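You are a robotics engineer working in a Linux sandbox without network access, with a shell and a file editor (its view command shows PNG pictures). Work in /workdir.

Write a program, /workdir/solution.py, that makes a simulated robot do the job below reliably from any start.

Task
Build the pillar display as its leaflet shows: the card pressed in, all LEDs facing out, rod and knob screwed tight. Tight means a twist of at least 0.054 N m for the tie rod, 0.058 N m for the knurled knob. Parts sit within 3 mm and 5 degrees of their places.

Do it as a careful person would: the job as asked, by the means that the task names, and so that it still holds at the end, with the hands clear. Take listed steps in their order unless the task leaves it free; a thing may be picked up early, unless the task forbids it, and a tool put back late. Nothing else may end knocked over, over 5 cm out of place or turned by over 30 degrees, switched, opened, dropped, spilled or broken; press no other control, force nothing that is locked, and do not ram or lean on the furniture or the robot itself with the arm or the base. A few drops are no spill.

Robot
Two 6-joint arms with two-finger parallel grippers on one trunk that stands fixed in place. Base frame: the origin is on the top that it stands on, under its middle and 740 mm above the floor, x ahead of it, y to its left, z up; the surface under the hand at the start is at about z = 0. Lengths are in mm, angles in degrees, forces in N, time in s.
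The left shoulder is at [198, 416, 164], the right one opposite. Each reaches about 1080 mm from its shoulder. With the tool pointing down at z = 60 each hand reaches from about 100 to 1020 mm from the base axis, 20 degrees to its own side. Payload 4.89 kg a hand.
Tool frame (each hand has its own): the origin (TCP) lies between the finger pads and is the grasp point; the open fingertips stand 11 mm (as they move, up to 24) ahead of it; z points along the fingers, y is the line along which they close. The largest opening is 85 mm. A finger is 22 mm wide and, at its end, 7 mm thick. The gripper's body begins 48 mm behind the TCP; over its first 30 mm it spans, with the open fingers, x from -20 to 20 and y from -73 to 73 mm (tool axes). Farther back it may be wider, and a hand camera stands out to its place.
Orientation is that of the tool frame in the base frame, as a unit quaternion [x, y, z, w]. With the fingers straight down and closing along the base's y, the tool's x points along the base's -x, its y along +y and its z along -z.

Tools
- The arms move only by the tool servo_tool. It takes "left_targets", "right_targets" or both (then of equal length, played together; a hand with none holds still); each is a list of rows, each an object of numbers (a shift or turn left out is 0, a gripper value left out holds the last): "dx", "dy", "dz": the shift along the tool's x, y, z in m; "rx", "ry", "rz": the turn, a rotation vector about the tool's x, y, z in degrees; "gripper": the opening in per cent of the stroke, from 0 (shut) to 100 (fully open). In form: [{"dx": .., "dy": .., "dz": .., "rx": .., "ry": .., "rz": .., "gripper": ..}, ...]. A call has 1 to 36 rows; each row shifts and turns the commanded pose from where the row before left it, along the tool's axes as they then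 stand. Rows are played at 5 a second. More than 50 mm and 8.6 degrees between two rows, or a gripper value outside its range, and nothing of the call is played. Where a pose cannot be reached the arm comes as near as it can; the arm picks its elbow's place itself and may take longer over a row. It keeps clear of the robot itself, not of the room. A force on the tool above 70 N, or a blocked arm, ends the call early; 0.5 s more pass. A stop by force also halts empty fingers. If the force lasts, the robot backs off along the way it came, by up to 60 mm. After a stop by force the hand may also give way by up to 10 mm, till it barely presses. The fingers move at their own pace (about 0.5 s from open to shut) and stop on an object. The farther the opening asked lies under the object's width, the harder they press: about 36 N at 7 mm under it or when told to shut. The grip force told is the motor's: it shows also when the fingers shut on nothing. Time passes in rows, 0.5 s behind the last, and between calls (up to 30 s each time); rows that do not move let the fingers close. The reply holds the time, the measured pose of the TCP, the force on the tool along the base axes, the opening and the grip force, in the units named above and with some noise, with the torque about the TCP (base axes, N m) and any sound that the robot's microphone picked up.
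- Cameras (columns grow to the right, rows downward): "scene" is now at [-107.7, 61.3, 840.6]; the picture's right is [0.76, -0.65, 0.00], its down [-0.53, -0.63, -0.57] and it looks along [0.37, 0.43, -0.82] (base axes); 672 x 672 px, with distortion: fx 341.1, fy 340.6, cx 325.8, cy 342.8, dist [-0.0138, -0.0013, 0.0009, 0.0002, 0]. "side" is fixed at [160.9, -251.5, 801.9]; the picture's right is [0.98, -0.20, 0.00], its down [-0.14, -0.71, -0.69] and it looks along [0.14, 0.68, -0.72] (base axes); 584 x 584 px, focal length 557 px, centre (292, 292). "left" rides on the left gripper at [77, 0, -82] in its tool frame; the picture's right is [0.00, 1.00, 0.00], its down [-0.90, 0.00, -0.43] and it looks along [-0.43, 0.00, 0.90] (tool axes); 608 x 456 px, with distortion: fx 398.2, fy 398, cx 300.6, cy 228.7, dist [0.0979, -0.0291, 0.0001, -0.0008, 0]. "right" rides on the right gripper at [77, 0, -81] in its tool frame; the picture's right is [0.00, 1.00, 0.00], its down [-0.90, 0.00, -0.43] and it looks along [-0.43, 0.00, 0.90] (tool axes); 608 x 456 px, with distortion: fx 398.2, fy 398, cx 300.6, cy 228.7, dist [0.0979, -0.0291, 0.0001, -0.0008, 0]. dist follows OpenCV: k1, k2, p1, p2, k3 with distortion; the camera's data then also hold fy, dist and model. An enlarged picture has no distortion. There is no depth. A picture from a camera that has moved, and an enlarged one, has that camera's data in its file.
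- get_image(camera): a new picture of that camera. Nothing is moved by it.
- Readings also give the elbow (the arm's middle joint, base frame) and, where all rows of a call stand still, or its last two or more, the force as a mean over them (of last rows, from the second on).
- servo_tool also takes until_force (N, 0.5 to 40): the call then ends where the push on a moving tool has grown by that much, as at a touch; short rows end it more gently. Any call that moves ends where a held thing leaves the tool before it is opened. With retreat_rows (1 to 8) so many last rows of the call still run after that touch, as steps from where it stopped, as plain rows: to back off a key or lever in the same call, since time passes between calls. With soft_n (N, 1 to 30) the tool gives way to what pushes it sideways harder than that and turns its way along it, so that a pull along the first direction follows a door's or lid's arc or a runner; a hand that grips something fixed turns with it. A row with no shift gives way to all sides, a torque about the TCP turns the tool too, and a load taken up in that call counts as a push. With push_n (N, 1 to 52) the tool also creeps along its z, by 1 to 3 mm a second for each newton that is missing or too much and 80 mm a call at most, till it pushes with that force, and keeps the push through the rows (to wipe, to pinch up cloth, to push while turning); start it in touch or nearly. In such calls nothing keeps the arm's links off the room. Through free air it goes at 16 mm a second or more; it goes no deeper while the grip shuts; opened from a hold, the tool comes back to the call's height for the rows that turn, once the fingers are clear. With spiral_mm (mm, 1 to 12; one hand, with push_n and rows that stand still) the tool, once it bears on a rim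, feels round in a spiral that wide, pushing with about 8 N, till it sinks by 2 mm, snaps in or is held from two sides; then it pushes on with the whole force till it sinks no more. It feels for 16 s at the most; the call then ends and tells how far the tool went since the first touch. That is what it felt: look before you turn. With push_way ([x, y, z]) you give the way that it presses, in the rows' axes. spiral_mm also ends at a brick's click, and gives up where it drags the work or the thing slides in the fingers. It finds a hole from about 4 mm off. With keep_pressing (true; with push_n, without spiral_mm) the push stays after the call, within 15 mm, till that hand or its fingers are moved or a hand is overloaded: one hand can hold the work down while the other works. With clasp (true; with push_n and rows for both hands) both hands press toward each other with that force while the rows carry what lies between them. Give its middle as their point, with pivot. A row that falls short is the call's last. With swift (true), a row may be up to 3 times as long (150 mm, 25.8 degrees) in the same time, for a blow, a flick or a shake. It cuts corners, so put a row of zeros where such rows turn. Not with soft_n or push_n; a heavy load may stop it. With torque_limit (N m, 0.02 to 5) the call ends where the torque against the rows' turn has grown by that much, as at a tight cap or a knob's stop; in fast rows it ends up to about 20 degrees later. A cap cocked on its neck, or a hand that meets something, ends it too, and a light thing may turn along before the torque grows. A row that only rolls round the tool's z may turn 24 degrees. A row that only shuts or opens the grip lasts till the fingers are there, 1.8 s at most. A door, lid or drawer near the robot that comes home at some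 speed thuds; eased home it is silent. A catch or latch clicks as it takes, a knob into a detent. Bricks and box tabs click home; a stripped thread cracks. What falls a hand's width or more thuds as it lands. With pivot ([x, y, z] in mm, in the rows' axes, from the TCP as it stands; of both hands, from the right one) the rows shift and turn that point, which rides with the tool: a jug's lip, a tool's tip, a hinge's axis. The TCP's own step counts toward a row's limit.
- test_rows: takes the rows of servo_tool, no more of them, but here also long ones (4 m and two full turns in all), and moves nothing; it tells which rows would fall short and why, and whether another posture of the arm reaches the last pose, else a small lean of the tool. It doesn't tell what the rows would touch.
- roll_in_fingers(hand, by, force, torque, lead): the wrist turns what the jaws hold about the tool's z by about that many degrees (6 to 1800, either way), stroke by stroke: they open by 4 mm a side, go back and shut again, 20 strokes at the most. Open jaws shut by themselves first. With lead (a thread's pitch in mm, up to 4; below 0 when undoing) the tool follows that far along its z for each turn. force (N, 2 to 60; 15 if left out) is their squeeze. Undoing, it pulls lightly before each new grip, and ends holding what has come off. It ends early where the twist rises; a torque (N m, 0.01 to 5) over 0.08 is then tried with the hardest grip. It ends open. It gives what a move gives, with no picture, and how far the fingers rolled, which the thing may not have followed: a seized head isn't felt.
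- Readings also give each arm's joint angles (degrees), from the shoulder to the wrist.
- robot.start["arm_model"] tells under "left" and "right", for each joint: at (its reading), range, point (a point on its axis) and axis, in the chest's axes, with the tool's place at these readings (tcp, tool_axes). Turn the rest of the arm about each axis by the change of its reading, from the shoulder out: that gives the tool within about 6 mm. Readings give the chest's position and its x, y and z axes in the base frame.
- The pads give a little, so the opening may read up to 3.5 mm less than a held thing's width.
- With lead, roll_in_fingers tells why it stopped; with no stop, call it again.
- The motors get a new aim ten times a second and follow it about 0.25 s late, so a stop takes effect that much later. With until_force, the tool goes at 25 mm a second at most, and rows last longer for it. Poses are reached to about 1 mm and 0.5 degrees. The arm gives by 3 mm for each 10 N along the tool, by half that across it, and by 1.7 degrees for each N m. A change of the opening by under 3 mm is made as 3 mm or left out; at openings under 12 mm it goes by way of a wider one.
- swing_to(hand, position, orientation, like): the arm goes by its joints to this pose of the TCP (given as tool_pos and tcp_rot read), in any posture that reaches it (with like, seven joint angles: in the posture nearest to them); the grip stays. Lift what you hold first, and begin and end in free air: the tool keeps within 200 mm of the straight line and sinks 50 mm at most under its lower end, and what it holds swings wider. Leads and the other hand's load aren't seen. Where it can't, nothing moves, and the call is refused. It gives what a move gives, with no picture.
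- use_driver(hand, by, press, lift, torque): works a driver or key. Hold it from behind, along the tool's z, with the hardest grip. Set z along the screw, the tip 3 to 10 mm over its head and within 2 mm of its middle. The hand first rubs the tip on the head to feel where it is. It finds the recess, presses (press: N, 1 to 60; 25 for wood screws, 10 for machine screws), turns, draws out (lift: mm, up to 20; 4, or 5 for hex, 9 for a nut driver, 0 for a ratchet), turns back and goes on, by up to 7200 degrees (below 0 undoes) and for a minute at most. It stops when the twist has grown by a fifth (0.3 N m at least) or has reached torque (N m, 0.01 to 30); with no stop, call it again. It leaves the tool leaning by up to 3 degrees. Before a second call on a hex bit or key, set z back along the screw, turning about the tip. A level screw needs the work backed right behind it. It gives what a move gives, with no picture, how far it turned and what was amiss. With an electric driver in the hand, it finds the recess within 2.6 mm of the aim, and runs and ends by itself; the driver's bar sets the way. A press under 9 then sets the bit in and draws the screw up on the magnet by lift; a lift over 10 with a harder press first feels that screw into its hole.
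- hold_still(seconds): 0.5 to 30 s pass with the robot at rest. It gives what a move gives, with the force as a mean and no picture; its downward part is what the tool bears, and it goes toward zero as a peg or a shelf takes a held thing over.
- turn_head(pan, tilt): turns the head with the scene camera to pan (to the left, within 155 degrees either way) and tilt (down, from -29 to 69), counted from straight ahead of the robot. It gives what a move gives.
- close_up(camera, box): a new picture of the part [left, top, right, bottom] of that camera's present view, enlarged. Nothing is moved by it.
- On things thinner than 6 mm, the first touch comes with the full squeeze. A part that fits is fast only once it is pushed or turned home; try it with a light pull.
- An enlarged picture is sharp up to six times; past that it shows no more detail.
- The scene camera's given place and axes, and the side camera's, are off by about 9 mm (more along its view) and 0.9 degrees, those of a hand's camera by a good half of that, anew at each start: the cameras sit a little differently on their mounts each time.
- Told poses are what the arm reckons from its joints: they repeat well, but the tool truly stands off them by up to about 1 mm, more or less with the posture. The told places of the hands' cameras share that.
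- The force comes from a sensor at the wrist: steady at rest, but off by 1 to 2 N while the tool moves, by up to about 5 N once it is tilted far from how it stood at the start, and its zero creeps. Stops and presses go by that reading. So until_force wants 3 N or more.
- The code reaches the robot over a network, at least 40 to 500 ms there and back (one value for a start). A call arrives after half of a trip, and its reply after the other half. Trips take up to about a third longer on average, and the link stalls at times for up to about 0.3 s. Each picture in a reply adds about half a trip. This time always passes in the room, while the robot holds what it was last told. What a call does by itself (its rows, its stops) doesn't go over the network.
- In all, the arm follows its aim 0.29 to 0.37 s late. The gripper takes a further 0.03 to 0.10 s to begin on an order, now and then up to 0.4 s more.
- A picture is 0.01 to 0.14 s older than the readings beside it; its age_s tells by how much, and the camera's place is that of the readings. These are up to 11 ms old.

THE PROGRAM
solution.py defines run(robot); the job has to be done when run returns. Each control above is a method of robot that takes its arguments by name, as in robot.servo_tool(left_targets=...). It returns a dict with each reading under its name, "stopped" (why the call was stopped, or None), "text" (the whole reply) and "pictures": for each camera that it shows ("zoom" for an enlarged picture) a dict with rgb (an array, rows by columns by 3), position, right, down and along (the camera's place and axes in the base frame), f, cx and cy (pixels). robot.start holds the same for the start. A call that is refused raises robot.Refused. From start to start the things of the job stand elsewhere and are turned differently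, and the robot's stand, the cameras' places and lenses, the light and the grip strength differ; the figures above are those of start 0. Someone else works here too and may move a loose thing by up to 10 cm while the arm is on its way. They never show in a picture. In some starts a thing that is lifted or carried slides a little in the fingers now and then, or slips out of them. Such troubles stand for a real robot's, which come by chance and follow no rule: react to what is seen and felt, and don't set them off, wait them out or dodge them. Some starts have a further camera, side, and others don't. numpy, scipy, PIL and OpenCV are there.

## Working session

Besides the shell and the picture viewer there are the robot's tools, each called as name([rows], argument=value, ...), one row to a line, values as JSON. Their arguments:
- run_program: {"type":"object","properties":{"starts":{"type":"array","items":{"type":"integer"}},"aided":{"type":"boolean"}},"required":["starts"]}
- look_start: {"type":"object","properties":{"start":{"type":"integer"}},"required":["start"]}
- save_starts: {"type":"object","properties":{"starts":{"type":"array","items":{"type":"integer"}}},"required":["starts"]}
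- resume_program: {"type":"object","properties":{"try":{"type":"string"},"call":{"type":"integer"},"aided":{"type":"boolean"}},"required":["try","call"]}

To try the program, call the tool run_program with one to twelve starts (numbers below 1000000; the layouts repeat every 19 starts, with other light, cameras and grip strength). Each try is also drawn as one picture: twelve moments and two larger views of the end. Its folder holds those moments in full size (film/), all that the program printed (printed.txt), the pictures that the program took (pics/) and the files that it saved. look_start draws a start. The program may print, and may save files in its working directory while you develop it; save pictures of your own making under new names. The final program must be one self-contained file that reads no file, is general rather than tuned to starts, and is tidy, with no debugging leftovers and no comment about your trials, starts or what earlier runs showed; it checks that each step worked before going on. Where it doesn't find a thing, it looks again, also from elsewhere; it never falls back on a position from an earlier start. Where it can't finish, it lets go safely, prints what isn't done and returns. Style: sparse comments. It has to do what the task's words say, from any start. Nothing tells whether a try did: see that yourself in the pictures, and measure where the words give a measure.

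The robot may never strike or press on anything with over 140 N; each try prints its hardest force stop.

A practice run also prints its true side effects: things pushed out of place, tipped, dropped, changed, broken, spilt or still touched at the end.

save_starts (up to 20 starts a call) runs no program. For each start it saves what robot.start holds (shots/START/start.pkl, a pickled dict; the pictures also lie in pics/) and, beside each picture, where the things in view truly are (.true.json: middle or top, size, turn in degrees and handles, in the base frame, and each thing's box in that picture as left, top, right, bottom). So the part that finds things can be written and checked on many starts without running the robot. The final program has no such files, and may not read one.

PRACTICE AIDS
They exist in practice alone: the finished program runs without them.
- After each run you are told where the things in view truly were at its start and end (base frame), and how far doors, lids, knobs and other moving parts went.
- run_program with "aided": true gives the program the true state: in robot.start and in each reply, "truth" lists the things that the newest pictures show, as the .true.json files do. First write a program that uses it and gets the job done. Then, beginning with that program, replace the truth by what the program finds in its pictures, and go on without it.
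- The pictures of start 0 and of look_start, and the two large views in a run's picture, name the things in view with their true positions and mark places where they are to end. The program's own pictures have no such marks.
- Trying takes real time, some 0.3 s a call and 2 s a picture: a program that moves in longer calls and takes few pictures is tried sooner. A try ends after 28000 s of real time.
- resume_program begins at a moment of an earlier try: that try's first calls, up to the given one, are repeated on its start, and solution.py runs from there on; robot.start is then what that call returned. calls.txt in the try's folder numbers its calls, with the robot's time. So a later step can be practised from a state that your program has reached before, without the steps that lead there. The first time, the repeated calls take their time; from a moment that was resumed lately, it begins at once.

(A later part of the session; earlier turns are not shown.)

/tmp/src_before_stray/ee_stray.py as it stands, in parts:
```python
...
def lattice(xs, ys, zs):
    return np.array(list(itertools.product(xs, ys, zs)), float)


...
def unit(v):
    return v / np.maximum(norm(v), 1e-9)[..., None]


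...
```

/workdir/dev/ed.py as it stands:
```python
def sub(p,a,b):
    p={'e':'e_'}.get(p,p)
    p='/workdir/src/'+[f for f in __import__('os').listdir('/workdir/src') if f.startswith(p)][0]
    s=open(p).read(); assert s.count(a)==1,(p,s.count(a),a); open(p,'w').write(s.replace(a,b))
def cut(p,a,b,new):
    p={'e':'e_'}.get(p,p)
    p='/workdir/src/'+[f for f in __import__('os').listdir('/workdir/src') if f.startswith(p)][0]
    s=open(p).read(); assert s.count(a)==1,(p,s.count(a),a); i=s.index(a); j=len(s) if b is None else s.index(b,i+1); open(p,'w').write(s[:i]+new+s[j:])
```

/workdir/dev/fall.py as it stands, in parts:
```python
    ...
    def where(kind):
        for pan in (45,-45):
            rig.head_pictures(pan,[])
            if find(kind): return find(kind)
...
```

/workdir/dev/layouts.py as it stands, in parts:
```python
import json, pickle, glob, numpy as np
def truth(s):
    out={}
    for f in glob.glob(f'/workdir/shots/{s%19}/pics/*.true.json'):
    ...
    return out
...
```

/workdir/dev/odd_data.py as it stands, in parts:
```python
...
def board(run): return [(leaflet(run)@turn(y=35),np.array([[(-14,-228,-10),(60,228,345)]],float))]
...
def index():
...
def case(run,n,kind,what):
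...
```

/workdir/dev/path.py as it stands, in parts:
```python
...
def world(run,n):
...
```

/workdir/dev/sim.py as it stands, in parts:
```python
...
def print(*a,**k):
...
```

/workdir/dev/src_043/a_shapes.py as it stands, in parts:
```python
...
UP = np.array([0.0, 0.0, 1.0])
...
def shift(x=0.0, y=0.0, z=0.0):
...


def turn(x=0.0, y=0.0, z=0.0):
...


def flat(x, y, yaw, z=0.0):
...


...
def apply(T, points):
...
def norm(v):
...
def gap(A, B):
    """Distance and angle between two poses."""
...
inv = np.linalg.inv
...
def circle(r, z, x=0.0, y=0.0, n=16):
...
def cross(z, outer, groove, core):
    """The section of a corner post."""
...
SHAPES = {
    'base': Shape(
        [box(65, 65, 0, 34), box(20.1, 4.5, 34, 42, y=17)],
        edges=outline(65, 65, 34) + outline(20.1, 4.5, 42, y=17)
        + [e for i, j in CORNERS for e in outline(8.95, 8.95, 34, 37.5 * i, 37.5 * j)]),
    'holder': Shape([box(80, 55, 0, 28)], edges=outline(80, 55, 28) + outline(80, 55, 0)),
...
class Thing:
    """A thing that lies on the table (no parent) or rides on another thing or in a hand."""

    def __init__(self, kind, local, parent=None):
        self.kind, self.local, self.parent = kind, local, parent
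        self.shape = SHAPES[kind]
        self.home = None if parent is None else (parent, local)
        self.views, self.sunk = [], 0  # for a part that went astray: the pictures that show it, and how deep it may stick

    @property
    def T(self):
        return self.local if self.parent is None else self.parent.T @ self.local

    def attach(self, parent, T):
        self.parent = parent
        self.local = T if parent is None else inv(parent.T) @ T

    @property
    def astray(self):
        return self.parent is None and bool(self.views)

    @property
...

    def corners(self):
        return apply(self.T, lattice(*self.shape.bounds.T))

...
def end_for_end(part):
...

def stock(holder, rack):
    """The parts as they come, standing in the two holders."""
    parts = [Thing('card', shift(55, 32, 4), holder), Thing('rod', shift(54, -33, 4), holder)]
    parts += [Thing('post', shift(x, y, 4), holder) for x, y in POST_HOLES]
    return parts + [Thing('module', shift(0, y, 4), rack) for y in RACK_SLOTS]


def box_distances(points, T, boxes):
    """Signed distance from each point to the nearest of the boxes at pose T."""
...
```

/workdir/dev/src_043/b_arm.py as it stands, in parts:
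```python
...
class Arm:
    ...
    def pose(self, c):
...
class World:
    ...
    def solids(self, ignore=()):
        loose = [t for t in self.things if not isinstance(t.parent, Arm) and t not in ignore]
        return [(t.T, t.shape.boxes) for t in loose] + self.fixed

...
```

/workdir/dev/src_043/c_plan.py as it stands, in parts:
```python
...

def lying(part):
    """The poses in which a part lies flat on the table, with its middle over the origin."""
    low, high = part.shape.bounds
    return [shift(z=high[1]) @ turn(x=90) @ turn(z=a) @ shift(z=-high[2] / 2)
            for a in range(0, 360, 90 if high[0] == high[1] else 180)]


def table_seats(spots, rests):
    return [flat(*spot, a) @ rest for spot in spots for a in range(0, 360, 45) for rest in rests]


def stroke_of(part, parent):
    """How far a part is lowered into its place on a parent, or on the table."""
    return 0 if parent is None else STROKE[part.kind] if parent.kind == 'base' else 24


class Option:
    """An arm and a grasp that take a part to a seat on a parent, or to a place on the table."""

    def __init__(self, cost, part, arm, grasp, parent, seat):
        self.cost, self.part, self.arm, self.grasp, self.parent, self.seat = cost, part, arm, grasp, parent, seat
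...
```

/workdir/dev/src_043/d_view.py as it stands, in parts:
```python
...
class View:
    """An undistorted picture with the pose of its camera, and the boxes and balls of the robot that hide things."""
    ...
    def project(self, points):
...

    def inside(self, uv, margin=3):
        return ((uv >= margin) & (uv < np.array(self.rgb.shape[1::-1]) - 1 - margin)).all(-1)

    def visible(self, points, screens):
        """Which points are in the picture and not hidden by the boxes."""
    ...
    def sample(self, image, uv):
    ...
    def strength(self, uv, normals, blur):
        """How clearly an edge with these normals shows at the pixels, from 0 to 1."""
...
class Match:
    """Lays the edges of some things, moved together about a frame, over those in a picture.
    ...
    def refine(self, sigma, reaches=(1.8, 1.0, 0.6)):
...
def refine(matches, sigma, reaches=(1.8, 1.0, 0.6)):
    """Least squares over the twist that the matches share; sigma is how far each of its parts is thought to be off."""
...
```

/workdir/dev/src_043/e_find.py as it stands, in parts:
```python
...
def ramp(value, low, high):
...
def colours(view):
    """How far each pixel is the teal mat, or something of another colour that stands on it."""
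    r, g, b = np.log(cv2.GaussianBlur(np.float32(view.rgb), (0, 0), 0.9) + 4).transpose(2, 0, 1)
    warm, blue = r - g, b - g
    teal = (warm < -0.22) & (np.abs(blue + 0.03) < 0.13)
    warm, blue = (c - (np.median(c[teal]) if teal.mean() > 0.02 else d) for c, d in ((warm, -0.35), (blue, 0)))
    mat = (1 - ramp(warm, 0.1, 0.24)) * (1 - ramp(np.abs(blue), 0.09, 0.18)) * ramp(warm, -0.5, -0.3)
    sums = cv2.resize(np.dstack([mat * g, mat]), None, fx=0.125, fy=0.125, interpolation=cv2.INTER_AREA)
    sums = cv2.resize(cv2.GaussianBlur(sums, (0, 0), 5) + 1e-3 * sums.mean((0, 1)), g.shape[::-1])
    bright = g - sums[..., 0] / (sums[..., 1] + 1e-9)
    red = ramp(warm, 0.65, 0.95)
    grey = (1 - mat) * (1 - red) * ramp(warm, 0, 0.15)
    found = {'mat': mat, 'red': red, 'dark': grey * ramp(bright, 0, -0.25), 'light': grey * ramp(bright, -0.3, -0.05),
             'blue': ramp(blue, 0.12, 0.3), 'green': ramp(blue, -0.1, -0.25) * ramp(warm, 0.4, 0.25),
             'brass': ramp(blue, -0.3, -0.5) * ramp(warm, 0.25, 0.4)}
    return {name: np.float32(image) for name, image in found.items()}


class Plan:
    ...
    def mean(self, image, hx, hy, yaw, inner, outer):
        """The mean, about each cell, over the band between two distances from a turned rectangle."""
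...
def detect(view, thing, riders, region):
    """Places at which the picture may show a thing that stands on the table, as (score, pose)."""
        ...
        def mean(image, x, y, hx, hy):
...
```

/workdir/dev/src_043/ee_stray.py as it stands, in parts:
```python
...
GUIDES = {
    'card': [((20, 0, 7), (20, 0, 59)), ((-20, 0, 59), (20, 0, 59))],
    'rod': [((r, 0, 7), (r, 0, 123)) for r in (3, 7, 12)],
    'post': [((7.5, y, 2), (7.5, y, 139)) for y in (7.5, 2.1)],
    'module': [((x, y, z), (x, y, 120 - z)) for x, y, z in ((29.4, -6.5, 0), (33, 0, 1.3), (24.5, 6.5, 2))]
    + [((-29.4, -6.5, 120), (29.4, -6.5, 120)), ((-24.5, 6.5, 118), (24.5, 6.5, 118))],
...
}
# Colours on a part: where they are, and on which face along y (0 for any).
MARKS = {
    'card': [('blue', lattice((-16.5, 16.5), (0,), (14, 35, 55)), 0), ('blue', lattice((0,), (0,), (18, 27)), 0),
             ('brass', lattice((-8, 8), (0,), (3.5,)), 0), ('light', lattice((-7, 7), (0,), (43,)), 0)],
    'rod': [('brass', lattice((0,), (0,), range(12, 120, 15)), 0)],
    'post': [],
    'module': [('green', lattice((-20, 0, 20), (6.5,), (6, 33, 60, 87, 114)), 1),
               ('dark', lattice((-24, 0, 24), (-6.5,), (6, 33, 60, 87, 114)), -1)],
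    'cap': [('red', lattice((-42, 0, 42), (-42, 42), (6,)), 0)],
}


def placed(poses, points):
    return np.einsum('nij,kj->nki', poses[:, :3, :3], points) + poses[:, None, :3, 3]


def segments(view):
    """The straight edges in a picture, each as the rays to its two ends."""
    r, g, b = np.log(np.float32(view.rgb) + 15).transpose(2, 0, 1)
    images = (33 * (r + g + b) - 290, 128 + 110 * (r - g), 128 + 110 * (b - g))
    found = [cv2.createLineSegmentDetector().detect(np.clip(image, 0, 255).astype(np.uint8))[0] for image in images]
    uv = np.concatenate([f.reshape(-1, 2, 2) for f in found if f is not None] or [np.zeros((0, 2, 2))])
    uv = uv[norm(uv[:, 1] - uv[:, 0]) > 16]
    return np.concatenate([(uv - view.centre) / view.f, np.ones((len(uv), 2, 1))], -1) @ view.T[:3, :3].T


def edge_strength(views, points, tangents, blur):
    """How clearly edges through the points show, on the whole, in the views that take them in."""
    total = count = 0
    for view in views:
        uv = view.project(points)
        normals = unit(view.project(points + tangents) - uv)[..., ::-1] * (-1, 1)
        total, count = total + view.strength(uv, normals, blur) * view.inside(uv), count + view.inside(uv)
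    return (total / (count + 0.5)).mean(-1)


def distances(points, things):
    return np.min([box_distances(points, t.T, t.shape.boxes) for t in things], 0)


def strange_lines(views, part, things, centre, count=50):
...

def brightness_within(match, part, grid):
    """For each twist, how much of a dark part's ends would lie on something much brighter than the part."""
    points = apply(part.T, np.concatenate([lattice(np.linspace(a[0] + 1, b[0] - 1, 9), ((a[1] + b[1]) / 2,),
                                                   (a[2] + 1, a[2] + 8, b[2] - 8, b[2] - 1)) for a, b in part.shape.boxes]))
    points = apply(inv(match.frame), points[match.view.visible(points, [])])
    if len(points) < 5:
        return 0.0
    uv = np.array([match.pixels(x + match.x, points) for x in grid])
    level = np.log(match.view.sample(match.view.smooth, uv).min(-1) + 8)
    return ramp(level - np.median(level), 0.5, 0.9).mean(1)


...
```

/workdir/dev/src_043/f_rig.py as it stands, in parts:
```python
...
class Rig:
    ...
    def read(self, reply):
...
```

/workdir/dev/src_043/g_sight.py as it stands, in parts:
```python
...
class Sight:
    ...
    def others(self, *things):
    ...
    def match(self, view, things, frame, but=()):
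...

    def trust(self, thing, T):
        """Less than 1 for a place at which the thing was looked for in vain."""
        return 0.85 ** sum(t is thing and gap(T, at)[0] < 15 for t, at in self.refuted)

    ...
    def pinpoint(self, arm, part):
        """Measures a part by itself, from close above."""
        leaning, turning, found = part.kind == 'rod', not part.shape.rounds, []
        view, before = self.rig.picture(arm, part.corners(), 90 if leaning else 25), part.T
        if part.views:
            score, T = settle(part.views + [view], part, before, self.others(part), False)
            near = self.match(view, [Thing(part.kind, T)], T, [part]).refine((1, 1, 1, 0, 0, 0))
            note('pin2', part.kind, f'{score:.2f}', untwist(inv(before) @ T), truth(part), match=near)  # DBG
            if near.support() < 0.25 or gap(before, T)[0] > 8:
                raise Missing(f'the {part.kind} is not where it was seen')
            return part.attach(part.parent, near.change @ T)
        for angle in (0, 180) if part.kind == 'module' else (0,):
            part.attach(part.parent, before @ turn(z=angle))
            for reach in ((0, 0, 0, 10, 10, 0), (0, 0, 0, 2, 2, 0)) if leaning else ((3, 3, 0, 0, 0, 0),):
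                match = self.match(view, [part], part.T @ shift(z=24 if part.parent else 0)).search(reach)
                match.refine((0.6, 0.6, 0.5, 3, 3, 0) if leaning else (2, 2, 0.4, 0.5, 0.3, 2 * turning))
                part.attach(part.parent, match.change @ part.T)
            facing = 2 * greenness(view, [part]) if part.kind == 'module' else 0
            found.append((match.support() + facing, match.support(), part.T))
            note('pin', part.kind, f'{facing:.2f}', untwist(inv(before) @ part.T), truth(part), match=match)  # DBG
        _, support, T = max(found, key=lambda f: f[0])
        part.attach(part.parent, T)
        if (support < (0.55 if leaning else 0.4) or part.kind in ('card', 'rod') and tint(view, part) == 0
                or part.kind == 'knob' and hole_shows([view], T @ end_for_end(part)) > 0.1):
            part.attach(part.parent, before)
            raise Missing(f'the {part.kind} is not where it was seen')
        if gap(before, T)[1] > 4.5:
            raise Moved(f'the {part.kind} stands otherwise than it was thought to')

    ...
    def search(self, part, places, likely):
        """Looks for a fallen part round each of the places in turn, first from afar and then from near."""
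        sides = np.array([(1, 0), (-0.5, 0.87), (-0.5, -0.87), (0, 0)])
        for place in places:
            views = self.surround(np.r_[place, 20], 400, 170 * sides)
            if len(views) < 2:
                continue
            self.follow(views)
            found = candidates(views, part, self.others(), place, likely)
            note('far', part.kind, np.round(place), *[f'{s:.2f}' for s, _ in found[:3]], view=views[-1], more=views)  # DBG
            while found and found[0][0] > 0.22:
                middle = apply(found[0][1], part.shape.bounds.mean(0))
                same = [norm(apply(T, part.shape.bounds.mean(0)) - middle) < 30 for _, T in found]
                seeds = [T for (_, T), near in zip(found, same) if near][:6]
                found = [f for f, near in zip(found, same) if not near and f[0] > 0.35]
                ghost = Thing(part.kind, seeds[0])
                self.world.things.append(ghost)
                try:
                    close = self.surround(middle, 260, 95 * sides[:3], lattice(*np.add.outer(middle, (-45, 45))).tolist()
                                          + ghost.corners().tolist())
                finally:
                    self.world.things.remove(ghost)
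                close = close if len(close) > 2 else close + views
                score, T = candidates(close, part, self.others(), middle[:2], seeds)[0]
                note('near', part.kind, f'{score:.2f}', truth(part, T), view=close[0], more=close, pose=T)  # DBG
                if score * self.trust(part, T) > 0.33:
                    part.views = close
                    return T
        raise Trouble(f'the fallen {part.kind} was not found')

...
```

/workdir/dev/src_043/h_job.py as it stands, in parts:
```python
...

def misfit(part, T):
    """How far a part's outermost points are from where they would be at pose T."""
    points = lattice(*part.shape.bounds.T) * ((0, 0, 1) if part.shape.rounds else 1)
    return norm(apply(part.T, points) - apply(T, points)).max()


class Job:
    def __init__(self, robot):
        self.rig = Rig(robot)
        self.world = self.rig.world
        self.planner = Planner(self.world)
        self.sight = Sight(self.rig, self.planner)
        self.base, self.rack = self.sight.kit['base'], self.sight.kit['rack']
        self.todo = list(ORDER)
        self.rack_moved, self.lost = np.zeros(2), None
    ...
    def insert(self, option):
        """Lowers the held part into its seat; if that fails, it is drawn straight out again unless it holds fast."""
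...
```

```bash
cd /workdir && python3 - <<'E'
s=open('src/ee_stray.py').read()
i=s.index('# Colours on a part'); j=s.index('def brightness_within')
new='''# Colours on a part: where they are, and on which face along y (0 for any).
MARKS = {
    'card': [('blue', lattice((-16.5, 16.5), (0,), (14, 35, 55)), 0), ('blue', lattice((0,), (0,), (18, 27)), 0),
             ('brass', lattice((-8, 8), (0,), (3.5,)), 0), ('light', lattice((-7, 7), (0,), (43,)), 0)],
    'rod': [('brass', lattice((0,), (0,), range(12, 120, 15)), 0), ('grey', lattice((0,), (0,), range(132, 155, 5)), 0)],
    'post': [],
    'module': [('green', lattice((-20, 0, 20), (6.5,), (6, 33, 60, 87, 114)), 1),
               ('grey', lattice((-24, 0, 24), (-6.5,), (6, 33, 60, 87, 114)), -1)],
    'cap': [('red', lattice((-42, 0, 42), (-42, 42), (6,)), 0)],
    'knob': [],
}
# The things that may show each colour.
WEARERS = {'grey': tuple(SHAPES), 'red': ('cap', 'rod'), 'blue': ('card',), 'green': ('module',), 'brass': ('card', 'rod')}


def placed(poses, points):
    return np.einsum('nij,kj->nki', poses[:, :3, :3], points) + poses[:, None, :3, 3]


def segments(view):
    """The straight edges in a picture, each as the rays to its two ends."""
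    r, g, b = np.log(np.float32(view.rgb) + 15).transpose(2, 0, 1)
    images = (33 * (r + g + b) - 290, 128 + 110 * (r - g), 128 + 110 * (b - g))
    found = [cv2.createLineSegmentDetector().detect(np.clip(image, 0, 255).astype(np.uint8))[0] for image in images]
    uv = np.concatenate([f.reshape(-1, 2, 2) for f in found if f is not None] or [np.zeros((0, 2, 2))])
    return view.rays(uv[norm(uv[:, 1] - uv[:, 0]) > 16])


def frame_on(a, b):
    """A frame midway between two points, with z along them."""
    T, z = shift(*(a + b) / 2), unit(b - a)
    x = unit(np.cross(z, (0.13, 0.57, 0.81)))
    T[:3, :3] = np.c_[x, np.cross(z, x), z]
    return T


def hooked(kind, line):
    """Poses of a part that lay one of its long edges along the line."""
    rolls, poses = np.array([turn(z=a) for a in range(0, 360, 5 if kind in ('card', 'module', 'cap') else 20)]), []
    for guide in np.array(GUIDES[kind], float):
        spare = (norm(guide[1] - guide[0]) - norm(line[1] - line[0])) / 2
        for ends, along in itertools.product((line, line[::-1]), (0,) if spare < 3 else (-spare, spare)):
            poses += [frame_on(*ends) @ shift(z=along) @ rolls @ inv(frame_on(*guide))] if spare > -6 else []
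    return np.concatenate(poses or [np.zeros((0, 4, 4))])


def covered(view, solids, margin=0.0):
    """The pixels that the boxes of some solids cover."""
    mask = np.zeros(view.rgb.shape[:2], np.uint8)
    for T, boxes in solids:
        for b in boxes + [[-margin], [margin]]:
            uv = np.clip(view.project(apply(T, lattice(*b.T))), -9000, 9000)
            cv2.fillConvexPoly(mask, cv2.convexHull(uv.astype(np.int32)), 1)
    return mask > 0


def oddness(view, things, screens):
    """How far each pixel has a colour that neither the mat nor anything known in that direction has."""
    odd = sum(colours(view)[colour] * ~covered(view, [t.solid for t in things if t.kind in kinds], 3)
              for colour, kinds in WEARERS.items())
    rows, columns = (np.linspace(6, n - 8, n // 8) for n in odd.shape)
    rays, eye = view.rays(lattice(rows, columns, (0,))[:, 1::-1]), view.T[:3, 3]
    clear = view.visible(eye - rays * eye[2] / np.minimum(rays[:, 2:], -0.1), screens).reshape(len(rows), -1)
    return np.minimum(odd, 1) * cv2.resize(cv2.erode(np.float32(clear), np.ones((3, 3))), odd.shape[::-1])


def odd_dark(view, things):
    """How dark each pixel is, leaving out what is known to be dark."""
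    dark = colours(view)['dark']
    known = np.zeros(dark.shape, bool)
    for thing in sorted(things, key=lambda t: t.corners()[:, 2].max()):
        known[covered(view, [(thing.T, thing.shape.bounds[None])])] = thing.kind in ('base', 'module', 'post')
    return dark * ~known


def without_leds(view, point):
    """The view with the bright dots of a module near the point wiped out."""
    size = 2 * round(DOT * view.f / norm(view.T[:3, 3] - point)) + 1
    rgb = cv2.morphologyEx(view.rgb, cv2.MORPH_OPEN, np.ones((size, size))) if MODE == 'open' else cv2.medianBlur(view.rgb, size)
    return View(rgb, view.f, view.centre, view.told, view.arm, view.screens, view.balls)
DOT, MODE = 0.9, 'open'


def hole_shows(views, T):
    """Above 0 if the knob's end at the origin of T shows the black of its thread, below 0 if it is seen to be plain."""
    points, total = apply(T, [(0, 0, 0)] + [a for a, _ in circle(7.5, 0, n=8)]), 0.0
    for view in views:
        facing = unit(view.T[:3, 3] - T[:3, 3]) @ -T[:3, 2]
        if facing > 0.1 and view.visible(points, []).all():
            middle, *ring = np.log(view.colour(points).mean(1))
            total += facing * np.clip(np.median(ring) - middle - 0.25, -0.25, 0.25)
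    return total


class Hunt:
    """The search for a part round a place, in pictures from several sides."""

    def __init__(self, views, part, place, things, screens):
        self.part, self.kind, self.shape, self.place, self.things = part, part.kind, part.shape, place, things
        self.views = [without_leds(view, (*place, 10)) for view in views] if part.kind == 'module' else views
        self.odd = [odd_dark(v, things) if part.kind == 'knob' else oddness(v, things, screens) for v in self.views]
        self.screens = [(t.T, t.shape.screens) for t in things]

    def distances(self, points):
        return np.min([box_distances(points, *t.solid) for t in self.things], 0)

    def edge_strength(self, points, tangents, blur):
        """How clearly edges through the points show, on the whole, in the views that take them in."""
        total = count = 0
        for view in self.views:
            uv = view.project(points)
            normals = unit(view.project(points + tangents) - uv)[..., ::-1] * (-1, 1)
            total, count = total + view.strength(uv, normals, blur) * view.inside(uv), count + view.inside(uv)
        return (total / (count + 0.5)).mean(-1)

    def lines(self):
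        """Straight edges in space, each from a pair of pictures, that are short enough to be the part's."""
        rays, lines = [segments(view) for view in self.views], []
        for i, j in itertools.combinations(range(len(rays)), 2):
            a, b = self.views[i].T[:3, 3], self.views[j].T[:3, 3]
            planes = [unit(np.cross(rays[k][:, 0], rays[k][:, 1])) for k in (i, j)]
            p, q = np.nonzero(np.abs(planes[0] @ planes[1].T) < 0.98)
            ends = np.concatenate([
                eye + r * (((other - eye) @ n.T)[:, None] / (np.einsum('nkj,nj->nk', r, n) + 1e-12))[..., None]
                for eye, other, r, n in ((a, b, rays[i][p], planes[1][q]), (b, a, rays[j][q], planes[0][p]))], 1)
            along = np.einsum('nkj,nj->nk', ends, unit(ends[:, 1] - ends[:, 0]))
            shared = np.minimum(along[:, 1], along[:, 2:].max(1)) - np.maximum(along[:, 0], along[:, 2:].min(1))
            ends, length = np.take_along_axis(ends, along.argsort(1)[:, [0, 3], None], 1), np.ptp(along, axis=1)
            lines.append(ends[(shared > 0.5 * length) & (length > 25) & (length < np.ptp(self.shape.bounds, axis=0).max() + 8)
                              & (ends[..., 2].min(1) > -5) & (ends[..., 2].max(1) < 230)
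                              & (norm(ends.mean(1)[:, :2] - self.place) < 330)])
        return np.concatenate(lines)

    def odd_lines(self, count=50):
        """The clearest lines that belong to none of the things."""
        lines, chosen = self.lines(), []
        if not len(lines):
            return []
        points = lines[:, :1] + np.linspace(0.05, 0.95, 10)[:, None] * (lines[:, 1:] - lines[:, :1])
        score = self.edge_strength(points, unit(lines[:, 1:] - lines[:, :1]), 1.25)
        score *= np.sqrt(norm(lines[:, 1] - lines[:, 0])) * (self.distances(points) > 1.5).mean(1) ** 2
        for view, odd in zip(self.views, self.odd):
            own = np.max([colours(view)[mark[0]] for mark in MARKS[self.kind]] or [odd * 0 + 1], 0) * (0.6 + 0.4 * odd)
            uv = view.project(points)
            score *= 0.5 + 0.5 * np.where(view.inside(uv), view.sample(cv2.dilate(own, np.ones((7, 7))), uv), 0.6).mean(1)
        while len(chosen) < count and score.any():
            chosen.append(lines[score.argmax()])
            score[np.minimum(norm(lines - chosen[-1]).max(1), norm(lines - chosen[-1][::-1]).max(1)) < 4] = 0
        return chosen

    def knob_outline(self, poses, margin):
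        """For each pose, how well the knob's outline parts dark from what is not, from 0 to 1."""
        radius, half = 13.6, 8.5
        axis, middle = poses[:, None, :3, 2], placed(poses, [(0, 0, half)])
        angles, total, count = np.radians(np.arange(0, 360, 20)), 0, 0
        for view, dark in zip(self.views, self.odd):
            out = unit(np.cross(unit(middle - view.T[:3, 3]), np.c_[np.cos(angles), np.sin(angles)] @ view.T[:3, :2].T))
            along = (out * axis).sum(-1, keepdims=True)
            rim = middle + half * np.tanh(4 * along) * axis + radius * unit(out - along * axis)
            inner, outer, core = (view.sample(dark, view.project(points))
                                  for points in (rim - margin * out, rim + margin * out, (rim + middle) / 2))
            seen = view.visible(middle[:, 0], self.screens)
            total, count = total + seen * np.maximum(inner - outer, 0).mean(1) * core.mean(1), count + seen
        return total / (count + 0.5)

    def knob_poses(self, count=5):
        """Likely poses of the knob, standing or lying, on the table and on top of the things."""
        def poses_at(spots, yaws):
            ways = [np.eye(4)] + [flat(0, 0, a, 13.6) @ turn(y=90) @ shift(z=-8.5) for a in yaws]
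            poses = np.repeat(np.array(ways)[None], len(spots), 0)
            poses[..., :3, 3] += spots[:, None]
            return poses.reshape(-1, 4, 4)
        spots = lattice(*[np.arange(c - 300, c + 300, 4) for c in self.place], (0,))
        for thing in self.things:
            for low, high in thing.shape.boxes:
                over = (np.abs(apply(inv(thing.T), spots) - (low + high) / 2) < (high - low) / 2)[:, :2].all(1)
                spots = np.r_[spots, spots[over] * (1, 1, 0) * (spots[over, 2:] == 0) + (thing.T[2, 3] + high[2]) * UP]
        dark = sum(view.sample(odd, view.project(spots + 10 * UP)) for view, odd in zip(self.views, self.odd))
        spots, found = spots[dark > 1.3], []
        if len(spots):
            score = self.knob_outline(poses_at(spots, (0, 60, 120)), 3.5).reshape(len(spots), -1).max(1)
            while len(found) < count and score.any():
                spot = spots[score.argmax()]
                poses = poses_at(spot + lattice(range(-5, 6), range(-5, 6), (0,)), range(0, 180, 15))
                found.append(poses[self.knob_outline(poses, 1.5).argmax()])
                score[norm(spots - spot) < 12] = 0
        return found

    def colour_score(self, poses, screens=None):
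        """How far the part at each pose shows its colours where the screens don't hide it, from 0 to 1."""
        total, count = np.full(len(poses), 0.5 if MARKS[self.kind] else 1), np.ones(len(poses))
        for view, (colour, points, face) in itertools.product(self.views, MARKS[self.kind]):
            points = placed(poses, points)
            uv = view.project(points)
            facing = face * (unit(view.T[:3, 3] - poses[:, :3, 3]) * poses[:, :3, 1]).sum(1) >= 0.3 * abs(face)
            seen = view.inside(uv) & facing[:, None]
            if screens:
                seen &= view.visible(points.reshape(-1, 3), screens).reshape(seen.shape)
            total, count = total + (view.sample(colours(view)[colour], uv) * seen).sum(1), count + seen.sum(1)
        return total / count

    def outline_score(self, T):
        """How far the part's outline at a pose holds something odd and no mat, with nothing odd round it."""
        sums = np.zeros((2, 3))
        for view, odd in zip(self.views, self.odd):
            band = covered(view, [(T, self.shape.boxes)], 5) & ~covered(view, [(T, self.shape.boxes)], 1.5)
            sums += [(mask.sum() + 20, odd[mask].sum(), colours(view)['mat'][mask].sum())
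                     for mask in (covered(view, [(T, self.shape.screens)]), band)] * (norm(view.T[:3, 3] - T[:3, 3]) / view.f) ** 2
        (within, mat), (around, _) = sums[:, 1:] / sums[:, :1]
        mirrors = self.kind == 'post'
        return (0.5 + 0.5 * ramp(within, 0.02, 0.1 if mirrors else 0.2)) * ((1 - around) * (1 if mirrors else 1 - mat)) ** 1.5

    def resting(self, poses):
        """Which poses are borne by the table or a thing, and sunk into neither."""
        low, high = self.shape.bounds
        good = placed(poses, np.concatenate([lattice(*b.T) for b in self.shape.screens]))[..., 2].min(1) > -5
        core = placed(poses[good], lattice((0,), (0,), np.linspace(0.3, 0.7, 3) * high[2]))
        skin = placed(poses[good], lattice(*np.linspace(low, high, 3).T))
        good[good] = (self.distances(core).max(1) > 0) & (np.minimum(self.distances(skin), skin[..., 2]).min(1) < 7)
        return good

    def likely_poses(self, count=24):
        """Poses that lay the part's edges along odd lines, the likeliest first."""
        poses = np.concatenate([hooked(self.kind, line) for line in self.odd_lines()] + [np.zeros((0, 4, 4))])
        poses, chosen = poses[self.resting(poses)], []
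        if not len(poses):
            return []
        score = self.colour_score(poses)
        poses, score = poses[score >= 0.6 * score.max()], score[score >= 0.6 * score.max()]
        edges = [(a, b, round(norm(b - a) / 14 + 0.3)) for a, b in self.shape.edges]
        spots = np.array([(a + (b - a) * (k + 0.5) / n, unit(b - a)) for a, b, n in edges for k in range(n)])
        if len(spots):
            score *= np.concatenate([
                self.edge_strength(placed(some, spots[:, 0]), placed(some, spots[:, 1]) - some[:, None, :3, 3], 1.5)
                for some in np.array_split(poses, len(poses) // 2000 + 1)])
        marks = placed(poses, lattice((0,), (self.shape.bounds[1, 1] * (self.kind == 'module'),), (0, self.shape.height)))
        while len(chosen) < count and score.any():
            chosen.append(poses[score.argmax()])
            score[norm(marks - marks[score.argmax()]).max(1) < 6] = 0
        return chosen

    def fitted(self, T, sigma, stages):
        """Fits the part near pose T to all the views; gives how well it shows, from 0 to 1, and the pose."""
        ghost = Thing(self.kind, T)
        for reaches in stages:
            middle = ghost.T @ shift(z=self.shape.height / 2)
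            matches = [Match(v, [ghost], middle if sigma[2] else shift(*middle[:3, 3]), self.things) for v in self.views]
            refine(matches, sigma, reaches)
            ghost.local = max(matches, key=lambda m: len(m.points)).change @ ghost.T
        T, support = ghost.T, sum(m.fits.sum() for m in matches) / (sum(len(m.fits) for m in matches) + 30)
        if self.kind == 'knob':
            score = 0.85 * self.knob_outline(T[None], 1.5)[0] + 0.3 * support
            T = max((T, T @ end_for_end(ghost)), key=lambda way: hole_shows(self.views, way))
        else:
            score = support * (0.4 + 0.6 * self.colour_score(T[None], self.screens)[0]) * self.outline_score(T)
        return score * self.resting(T[None])[0], T

    def settle(self, T, rough=True):
        """The best fit near pose T; a part that seems to lie nearly flat on the table most likely lies quite flat."""
        stages = ((4, 3, 2), (1.8, 1.0, 0.6))
        if self.kind == 'knob':
            return self.fitted(T, (1, 1, 1, 1, 1, 0), stages[1:])
        score, T = self.fitted(T, (4, 4, 4, 4, 4, 0 if self.shape.rounds else 8), stages[not rough:])
        laid = laid_flat(self.part, T)
        if misfit(Thing(self.kind, T), laid) < 6:
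            flat_score, laid = self.fitted(laid, (3, 3, 0, 0, 0, 3), stages[not rough:])
            if flat_score > 0.8 * score:
                return max(score, flat_score), laid
        return score, T

    def candidates(self, seeds):
        """The poses in which the views may show the part, as (score, pose), the best first."""
        poses = list(seeds) + (self.knob_poses() if self.kind == 'knob' else self.likely_poses())
        return sorted(map(self.settle, poses), key=lambda f: -f[0])


'''
open('src/ee_stray.py','w').write(s[:i]+new+s[j:])
import sys; sys.path.insert(0,'dev')
from ed import *
sub('a','''    def corners(self):''','''    @property
    def solid(self):
        return self.T, self.shape.boxes

    def corners(self):''')
sub('a','''def stock(holder, rack):''','''def lying(part):
    """The poses in which a part lies flat on the table, with its middle over the origin."""
    low, high = part.shape.bounds
    return [shift(z=high[1]) @ turn(x=90) @ turn(z=a) @ shift(z=-high[2] / 2)
            for a in range(0, 360, 90 if high[0] == high[1] else 180)]


def misfit(part, T):
    """How far a part's outermost points are from where they would be at pose T."""
    points = lattice(*part.shape.bounds.T) * ((0, 0, 1) if part.shape.rounds else 1)
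    return norm(apply(part.T, points) - apply(T, points)).max()


def laid_flat(part, T):
    """The pose nearest to T in which a part lies flat on the table."""
    place = flat(*apply(T, (0, 0, part.shape.height / 2))[:2], math.degrees(math.atan2(T[0, 2], -T[1, 2])))
    return min((place @ rest for rest in lying(part)), key=lambda rest: gap(rest, T)[1])


def stock(holder, rack):''')
cut('c','def lying(part):','def table_seats','')
cut('h','def misfit(part, T):','class Job:','')
sub('d','''    def inside(self, uv''','''    def rays(self, uv):
        return np.concatenate([(uv - self.centre) / self.f, np.ones_like(uv[..., :1])], -1) @ self.T[:3, :3].T

    def inside(self, uv''')
sub('e','''    return {name: np.float32(image) for name, image in found.items()}''','''    found['grey'] = grey * (1 - found['green']) * (1 - found['blue']) * (1 - found['brass'])
    return {name: np.float32(image) for name, image in found.items()}''')
sub('b','''        return [(t.T, t.shape.boxes) for t in loose] + self.fixed''','''        return [t.solid for t in loose] + self.fixed''')
sub('g','''            score, T = settle(part.views + [view], part, before, self.others(part), False)
            near = self.match(view, [Thing(part.kind, T)], T, [part]).refine((1, 1, 1, 0, 0, 0))''','''            hunt = self.hunt(part.views + [view], part, before[:2, 3])
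            score, T = hunt.settle(before, False)
            near = self.match(hunt.views[-1], [Thing(part.kind, T)], T, [part]).refine((1, 1, 1, 0, 0, 0))''')
sub('g','''    def trust(self''','''    def hunt(self, views, part, place):
        return Hunt(views, part, place, self.others(part), self.world.fixed[:1])

    def trust(self''')
sub('g','candidates(views, part, self.others(), place, likely)','self.hunt(views, part, place).candidates(likely)')
sub('g','candidates(close, part, self.others(), middle[:2], seeds)[0]','self.hunt(close, part, middle[:2]).candidates(seeds)[0]')
E
grep -n "def cut" -A8 dev/ed.py | head -12; sed -i 's/    candidates=lambda \*a,\*\*k:\[(0.7,S\[.true.\])\]/    sight.hunt=lambda *a:type("H",(),dict(candidates=lambda s,x:[(0.7,S["true"])]))()/' dev/sim.py
cat > dev/hunt_test.py <<'E'
import sys; sys.path.insert(0,'/workdir/dev')
from odd_data import *
import lib; cv2.setNumThreads(1)
kinds=sys.argv[1].split(','); opts=dict(a.split('=') for a in sys.argv[2:])
lib.__dict__.update(DOT=float(opts.get('dot',0.9)),MODE=opts.get('mode','open'))
prev={}; part_,parts=map(int,opts.get('part','0/1').split('/')); I=[c for c in index() if c[2] in kinds]
if 'only' in opts: I=[c for c in I if f'{c[0][-2:]}_{c[1]}' in opts['only'].split(',')]
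runs=sorted({c[0] for c in I})[part_::parts]
for c in I:
    if c[0] not in runs: continue
    views,th,tr,cc,seeds=case(*c); kind=c[2]; part=Thing(kind,np.eye(4)); t0=time.time()
    if len(views)<2: continue
    if c[3]=='near': seeds=[T for s,T in prev.get(c[0],[]) if norm(apply(T,part.shape.bounds.mean(0))[:2]-cc)<70][:6]
    R=Hunt(views,part,cc,th,board(c[0])).candidates(seeds); H=[]
    if c[3]=='far': prev[c[0]]=R
    for s,T in R:
        mid=apply(T,part.shape.bounds.mean(0)); d=dt=99
        if tr:
            t=min(tr,key=lambda t:norm(t['centre']-mid)); tilt=math.degrees(math.acos(np.clip(T[2,2],-1,1))); d=norm(t['centre']-mid)
            dt=min(abs(tilt-t['tilt']),abs(180-tilt-t['tilt'])); z=apply(T,lattice(*part.shape.bounds.T))[:,2]
            if kind in('module','card','cap'): dt=max(dt,np.abs(np.array([z.min(),z.max()])-t['foot_top_z']).max()/1.5)
        H.append((s,d,dt))
    f=lambda L:'-' if not L else '%.2f d%.1f a%.1f'%L[0]
    g=[h for h in H if h[1]<3.5 and h[2]<4.5]; w=[h for h in H if h[1]>7 or h[2]>10]
    print(c[0][1:3],c[0][-2:],c[1],kind,c[3],[t['tilt'] for t in tr],'|',f(g),'|',f(w),'| top',f(H) if H and not(g and g[0]==H[0]) else '',f'{time.time()-t0:.0f}s',flush=True)
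E
export OMP_NUM_THREADS=1 OPENBLAS_NUM_THREADS=1; O=only=78_87,78_88,78_90,78_91,80_117,80_118,80_120,80_121,71_172,71_173,48_89,48_90,71_114,71_115,44_101,44_102; timeout 280 python3 dev/hunt_test.py module $O;  timeout 280 python3 dev/hunt_test.py module $O mode=median dot=1.6
```

```text
5:def cut(p,a,b,new):
6-    p={'e':'e_'}.get(p,p)
7-    p='/workdir/src/'+[f for f in __import__('os').listdir('/workdir/src') if f.startswith(p)][0]
8-    s=open(p).read(); assert s.count(a)==1,(p,s.count(a),a); i=s.index(a); j=len(s) if b is None else s.index(b,i+1); open(p,'w').write(s[:i]+new+s[j:])Traceback (most recent call last):
  File "/workdir/dev/hunt_test.py", line 14, in <module>
    R=Hunt(views,part,cc,th,board(c[0])).candidates(seeds); H=[]
  File "src", line 1473, in candidates
  File "src", line 1462, in settle
  File "src", line 1454, in fitted
  File "src", line 1406, in outline_score
TypeError: can't multiply sequence by non-int of type 'numpy.float64'
Traceback (most recent call last):
  File "/workdir/dev/hunt_test.py", line 14, in <module>
    R=Hunt(views,part,cc,th,board(c[0])).candidates(seeds); H=[]
  File "src", line 1473, in candidates
  File "src", line 1462, in settle
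  File "src", line 1454, in fitted
  File "src", line 1406, in outline_score
TypeError: can't multiply sequence by non-int of type 'numpy.float64'
```

```bash
cd /workdir; wc -l src/*.py; ps aux | grep sim.py | head; cat /tmp/sim0.txt | tail -60
```

```text
   256 src/a_shapes.py
   231 src/b_arm.py
   313 src/c_plan.py
   204 src/d_view.py
   182 src/e_find.py
   351 src/ee_stray.py
   251 src/f_rig.py
   374 src/g_sight.py
   468 src/h_job.py
  2630 total
agent    10127  0.0  0.0   7696  3204 ?        S    17:25   0:00 timeout 1500 python3 dev/sim.py 14 60
agent    10315  0.0  0.0   4320  2612 ?        S    17:34   0:00 grep sim.py
14 L2 k9 module flat [ 464. -138.] d2 ok 7s steps 4 
15 L17 k8 module flat [329. 349.] d13 ok 5s steps 4 
16 L10 k6 module flat [228. 568.] d0 FAIL the fallen module was not found 48s steps 1 {'the module could not be taken where it lay': 5, 'the fallen module was not found': 4}
17 L14 k10 cap up [ 193. -251.] d2 ok 6s steps 3 
18 L16 k4 post flat [335. 260.] d25 ok 7s steps 3 
19 L11 k5 post flat [208. 666.] d15 ok 6s steps 5 
20 L16 k3 post flat [209. 235.] d3 ok 8s steps 3 
21 L5 k9 module flat [464. -61.] d1 ok 12s steps 5 
22 L14 k4 post flat [85. -4.] d34 FAIL the fallen post was not found 43s steps 1 {'the post could not be taken where it lay': 5, 'the fallen post was not found': 4}
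23 L0 k8 module flat [176. 276.] d9 ok 7s steps 4 
24 L7 k3 post flat [ 451. -187.] d2 ok 3s steps 3 
25 L9 k1 rod lean [284.  72.] d1 ok 3s steps 4 
26 L16 k5 post flat [397.  -8.] d10 ok 4s steps 4 
27 L0 k8 module flat [448. 437.] d21 ok 4s steps 4 
28 L12 k10 cap up [545. 207.] d41 ok 4s steps 4 
29 L17 k0 card lean [281. 136.] d1 FAIL the fallen card was not found 39s steps 1 {'the card could not be taken where it lay': 5, 'the fallen card was not found': 4}
30 L2 k2 post flat [267. -22.] d5 ok 5s steps 4 
31 L10 k10 cap up [450. 379.] d1 ok 4s steps 3 
32 L16 k1 rod flat [357. -44.] d2 ok 3s steps 4 
33 L16 k5 post flat [345.  13.] d7 ok 3s steps 3 
34 L1 k0 card flat [415. 201.] d10 ok 4s steps 3 
35 L1 k4 post lean [337. -37.] d1 ok 6s steps 3 
36 L7 k2 post flat [445.  -5.] d0 ok 3s steps 3 
37 L3 k8 module flat [229.  99.] d0 ok 4s steps 4 
38 L4 k5 post flat [373. 242.] d31 ok 3s steps 3 
39 L18 k6 module flat [229. 415.] d20 FAIL the module cannot be set down 10s steps 2 {'the right arm has no free path': 8}
40 L10 k8 module flat [460. 186.] d6 ok 4s steps 4 
41 L12 k11 knob up [464. 672.] d35 ok 3s steps 2 
42 L1 k9 module lean [344. -82.] d2 ok 7s steps 5 
43 L9 k7 module flat [270.  43.] d11 ok 5s steps 5 
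44 L12 k1 rod lean [308. 500.] d1 ok 3s steps 4 
45 L17 k6 module flat [123. 106.] d16 ok 10s steps 5 
46 L9 k10 cap up [ 198. -117.] d28 FAIL the fallen cap was not found 51s steps 1 {'the cap could not be taken where it lay': 5, 'the fallen cap was not found': 4}
47 L1 k8 module flat [383. -96.] d3 ok 6s steps 4 
48 L2 k4 post flat [437.  34.] d19 ok 5s steps 3 
49 L0 k4 post flat [413. 462.] d9 ok 2s steps 3 
50 L14 k9 module lean [299.  55.] d2 FAIL the fallen module was not found 75s steps 1 {'the module could not be taken where it lay': 5, 'the fallen module was not found': 4}
51 L7 k11 knob up [410.  -8.] d0 FAIL no arm can bring the knob to the base 5s steps 1 {'no arm can bring the knob to the base': 5}
52 L18 k7 module flat [278. 476.] d1 ok 5s steps 4 
53 L14 k0 card lean [132.  28.] d0 FAIL the fallen card was not found 51s steps 1 {'the card could not be taken where it lay': 5, 'the fallen card was not found': 4}
```

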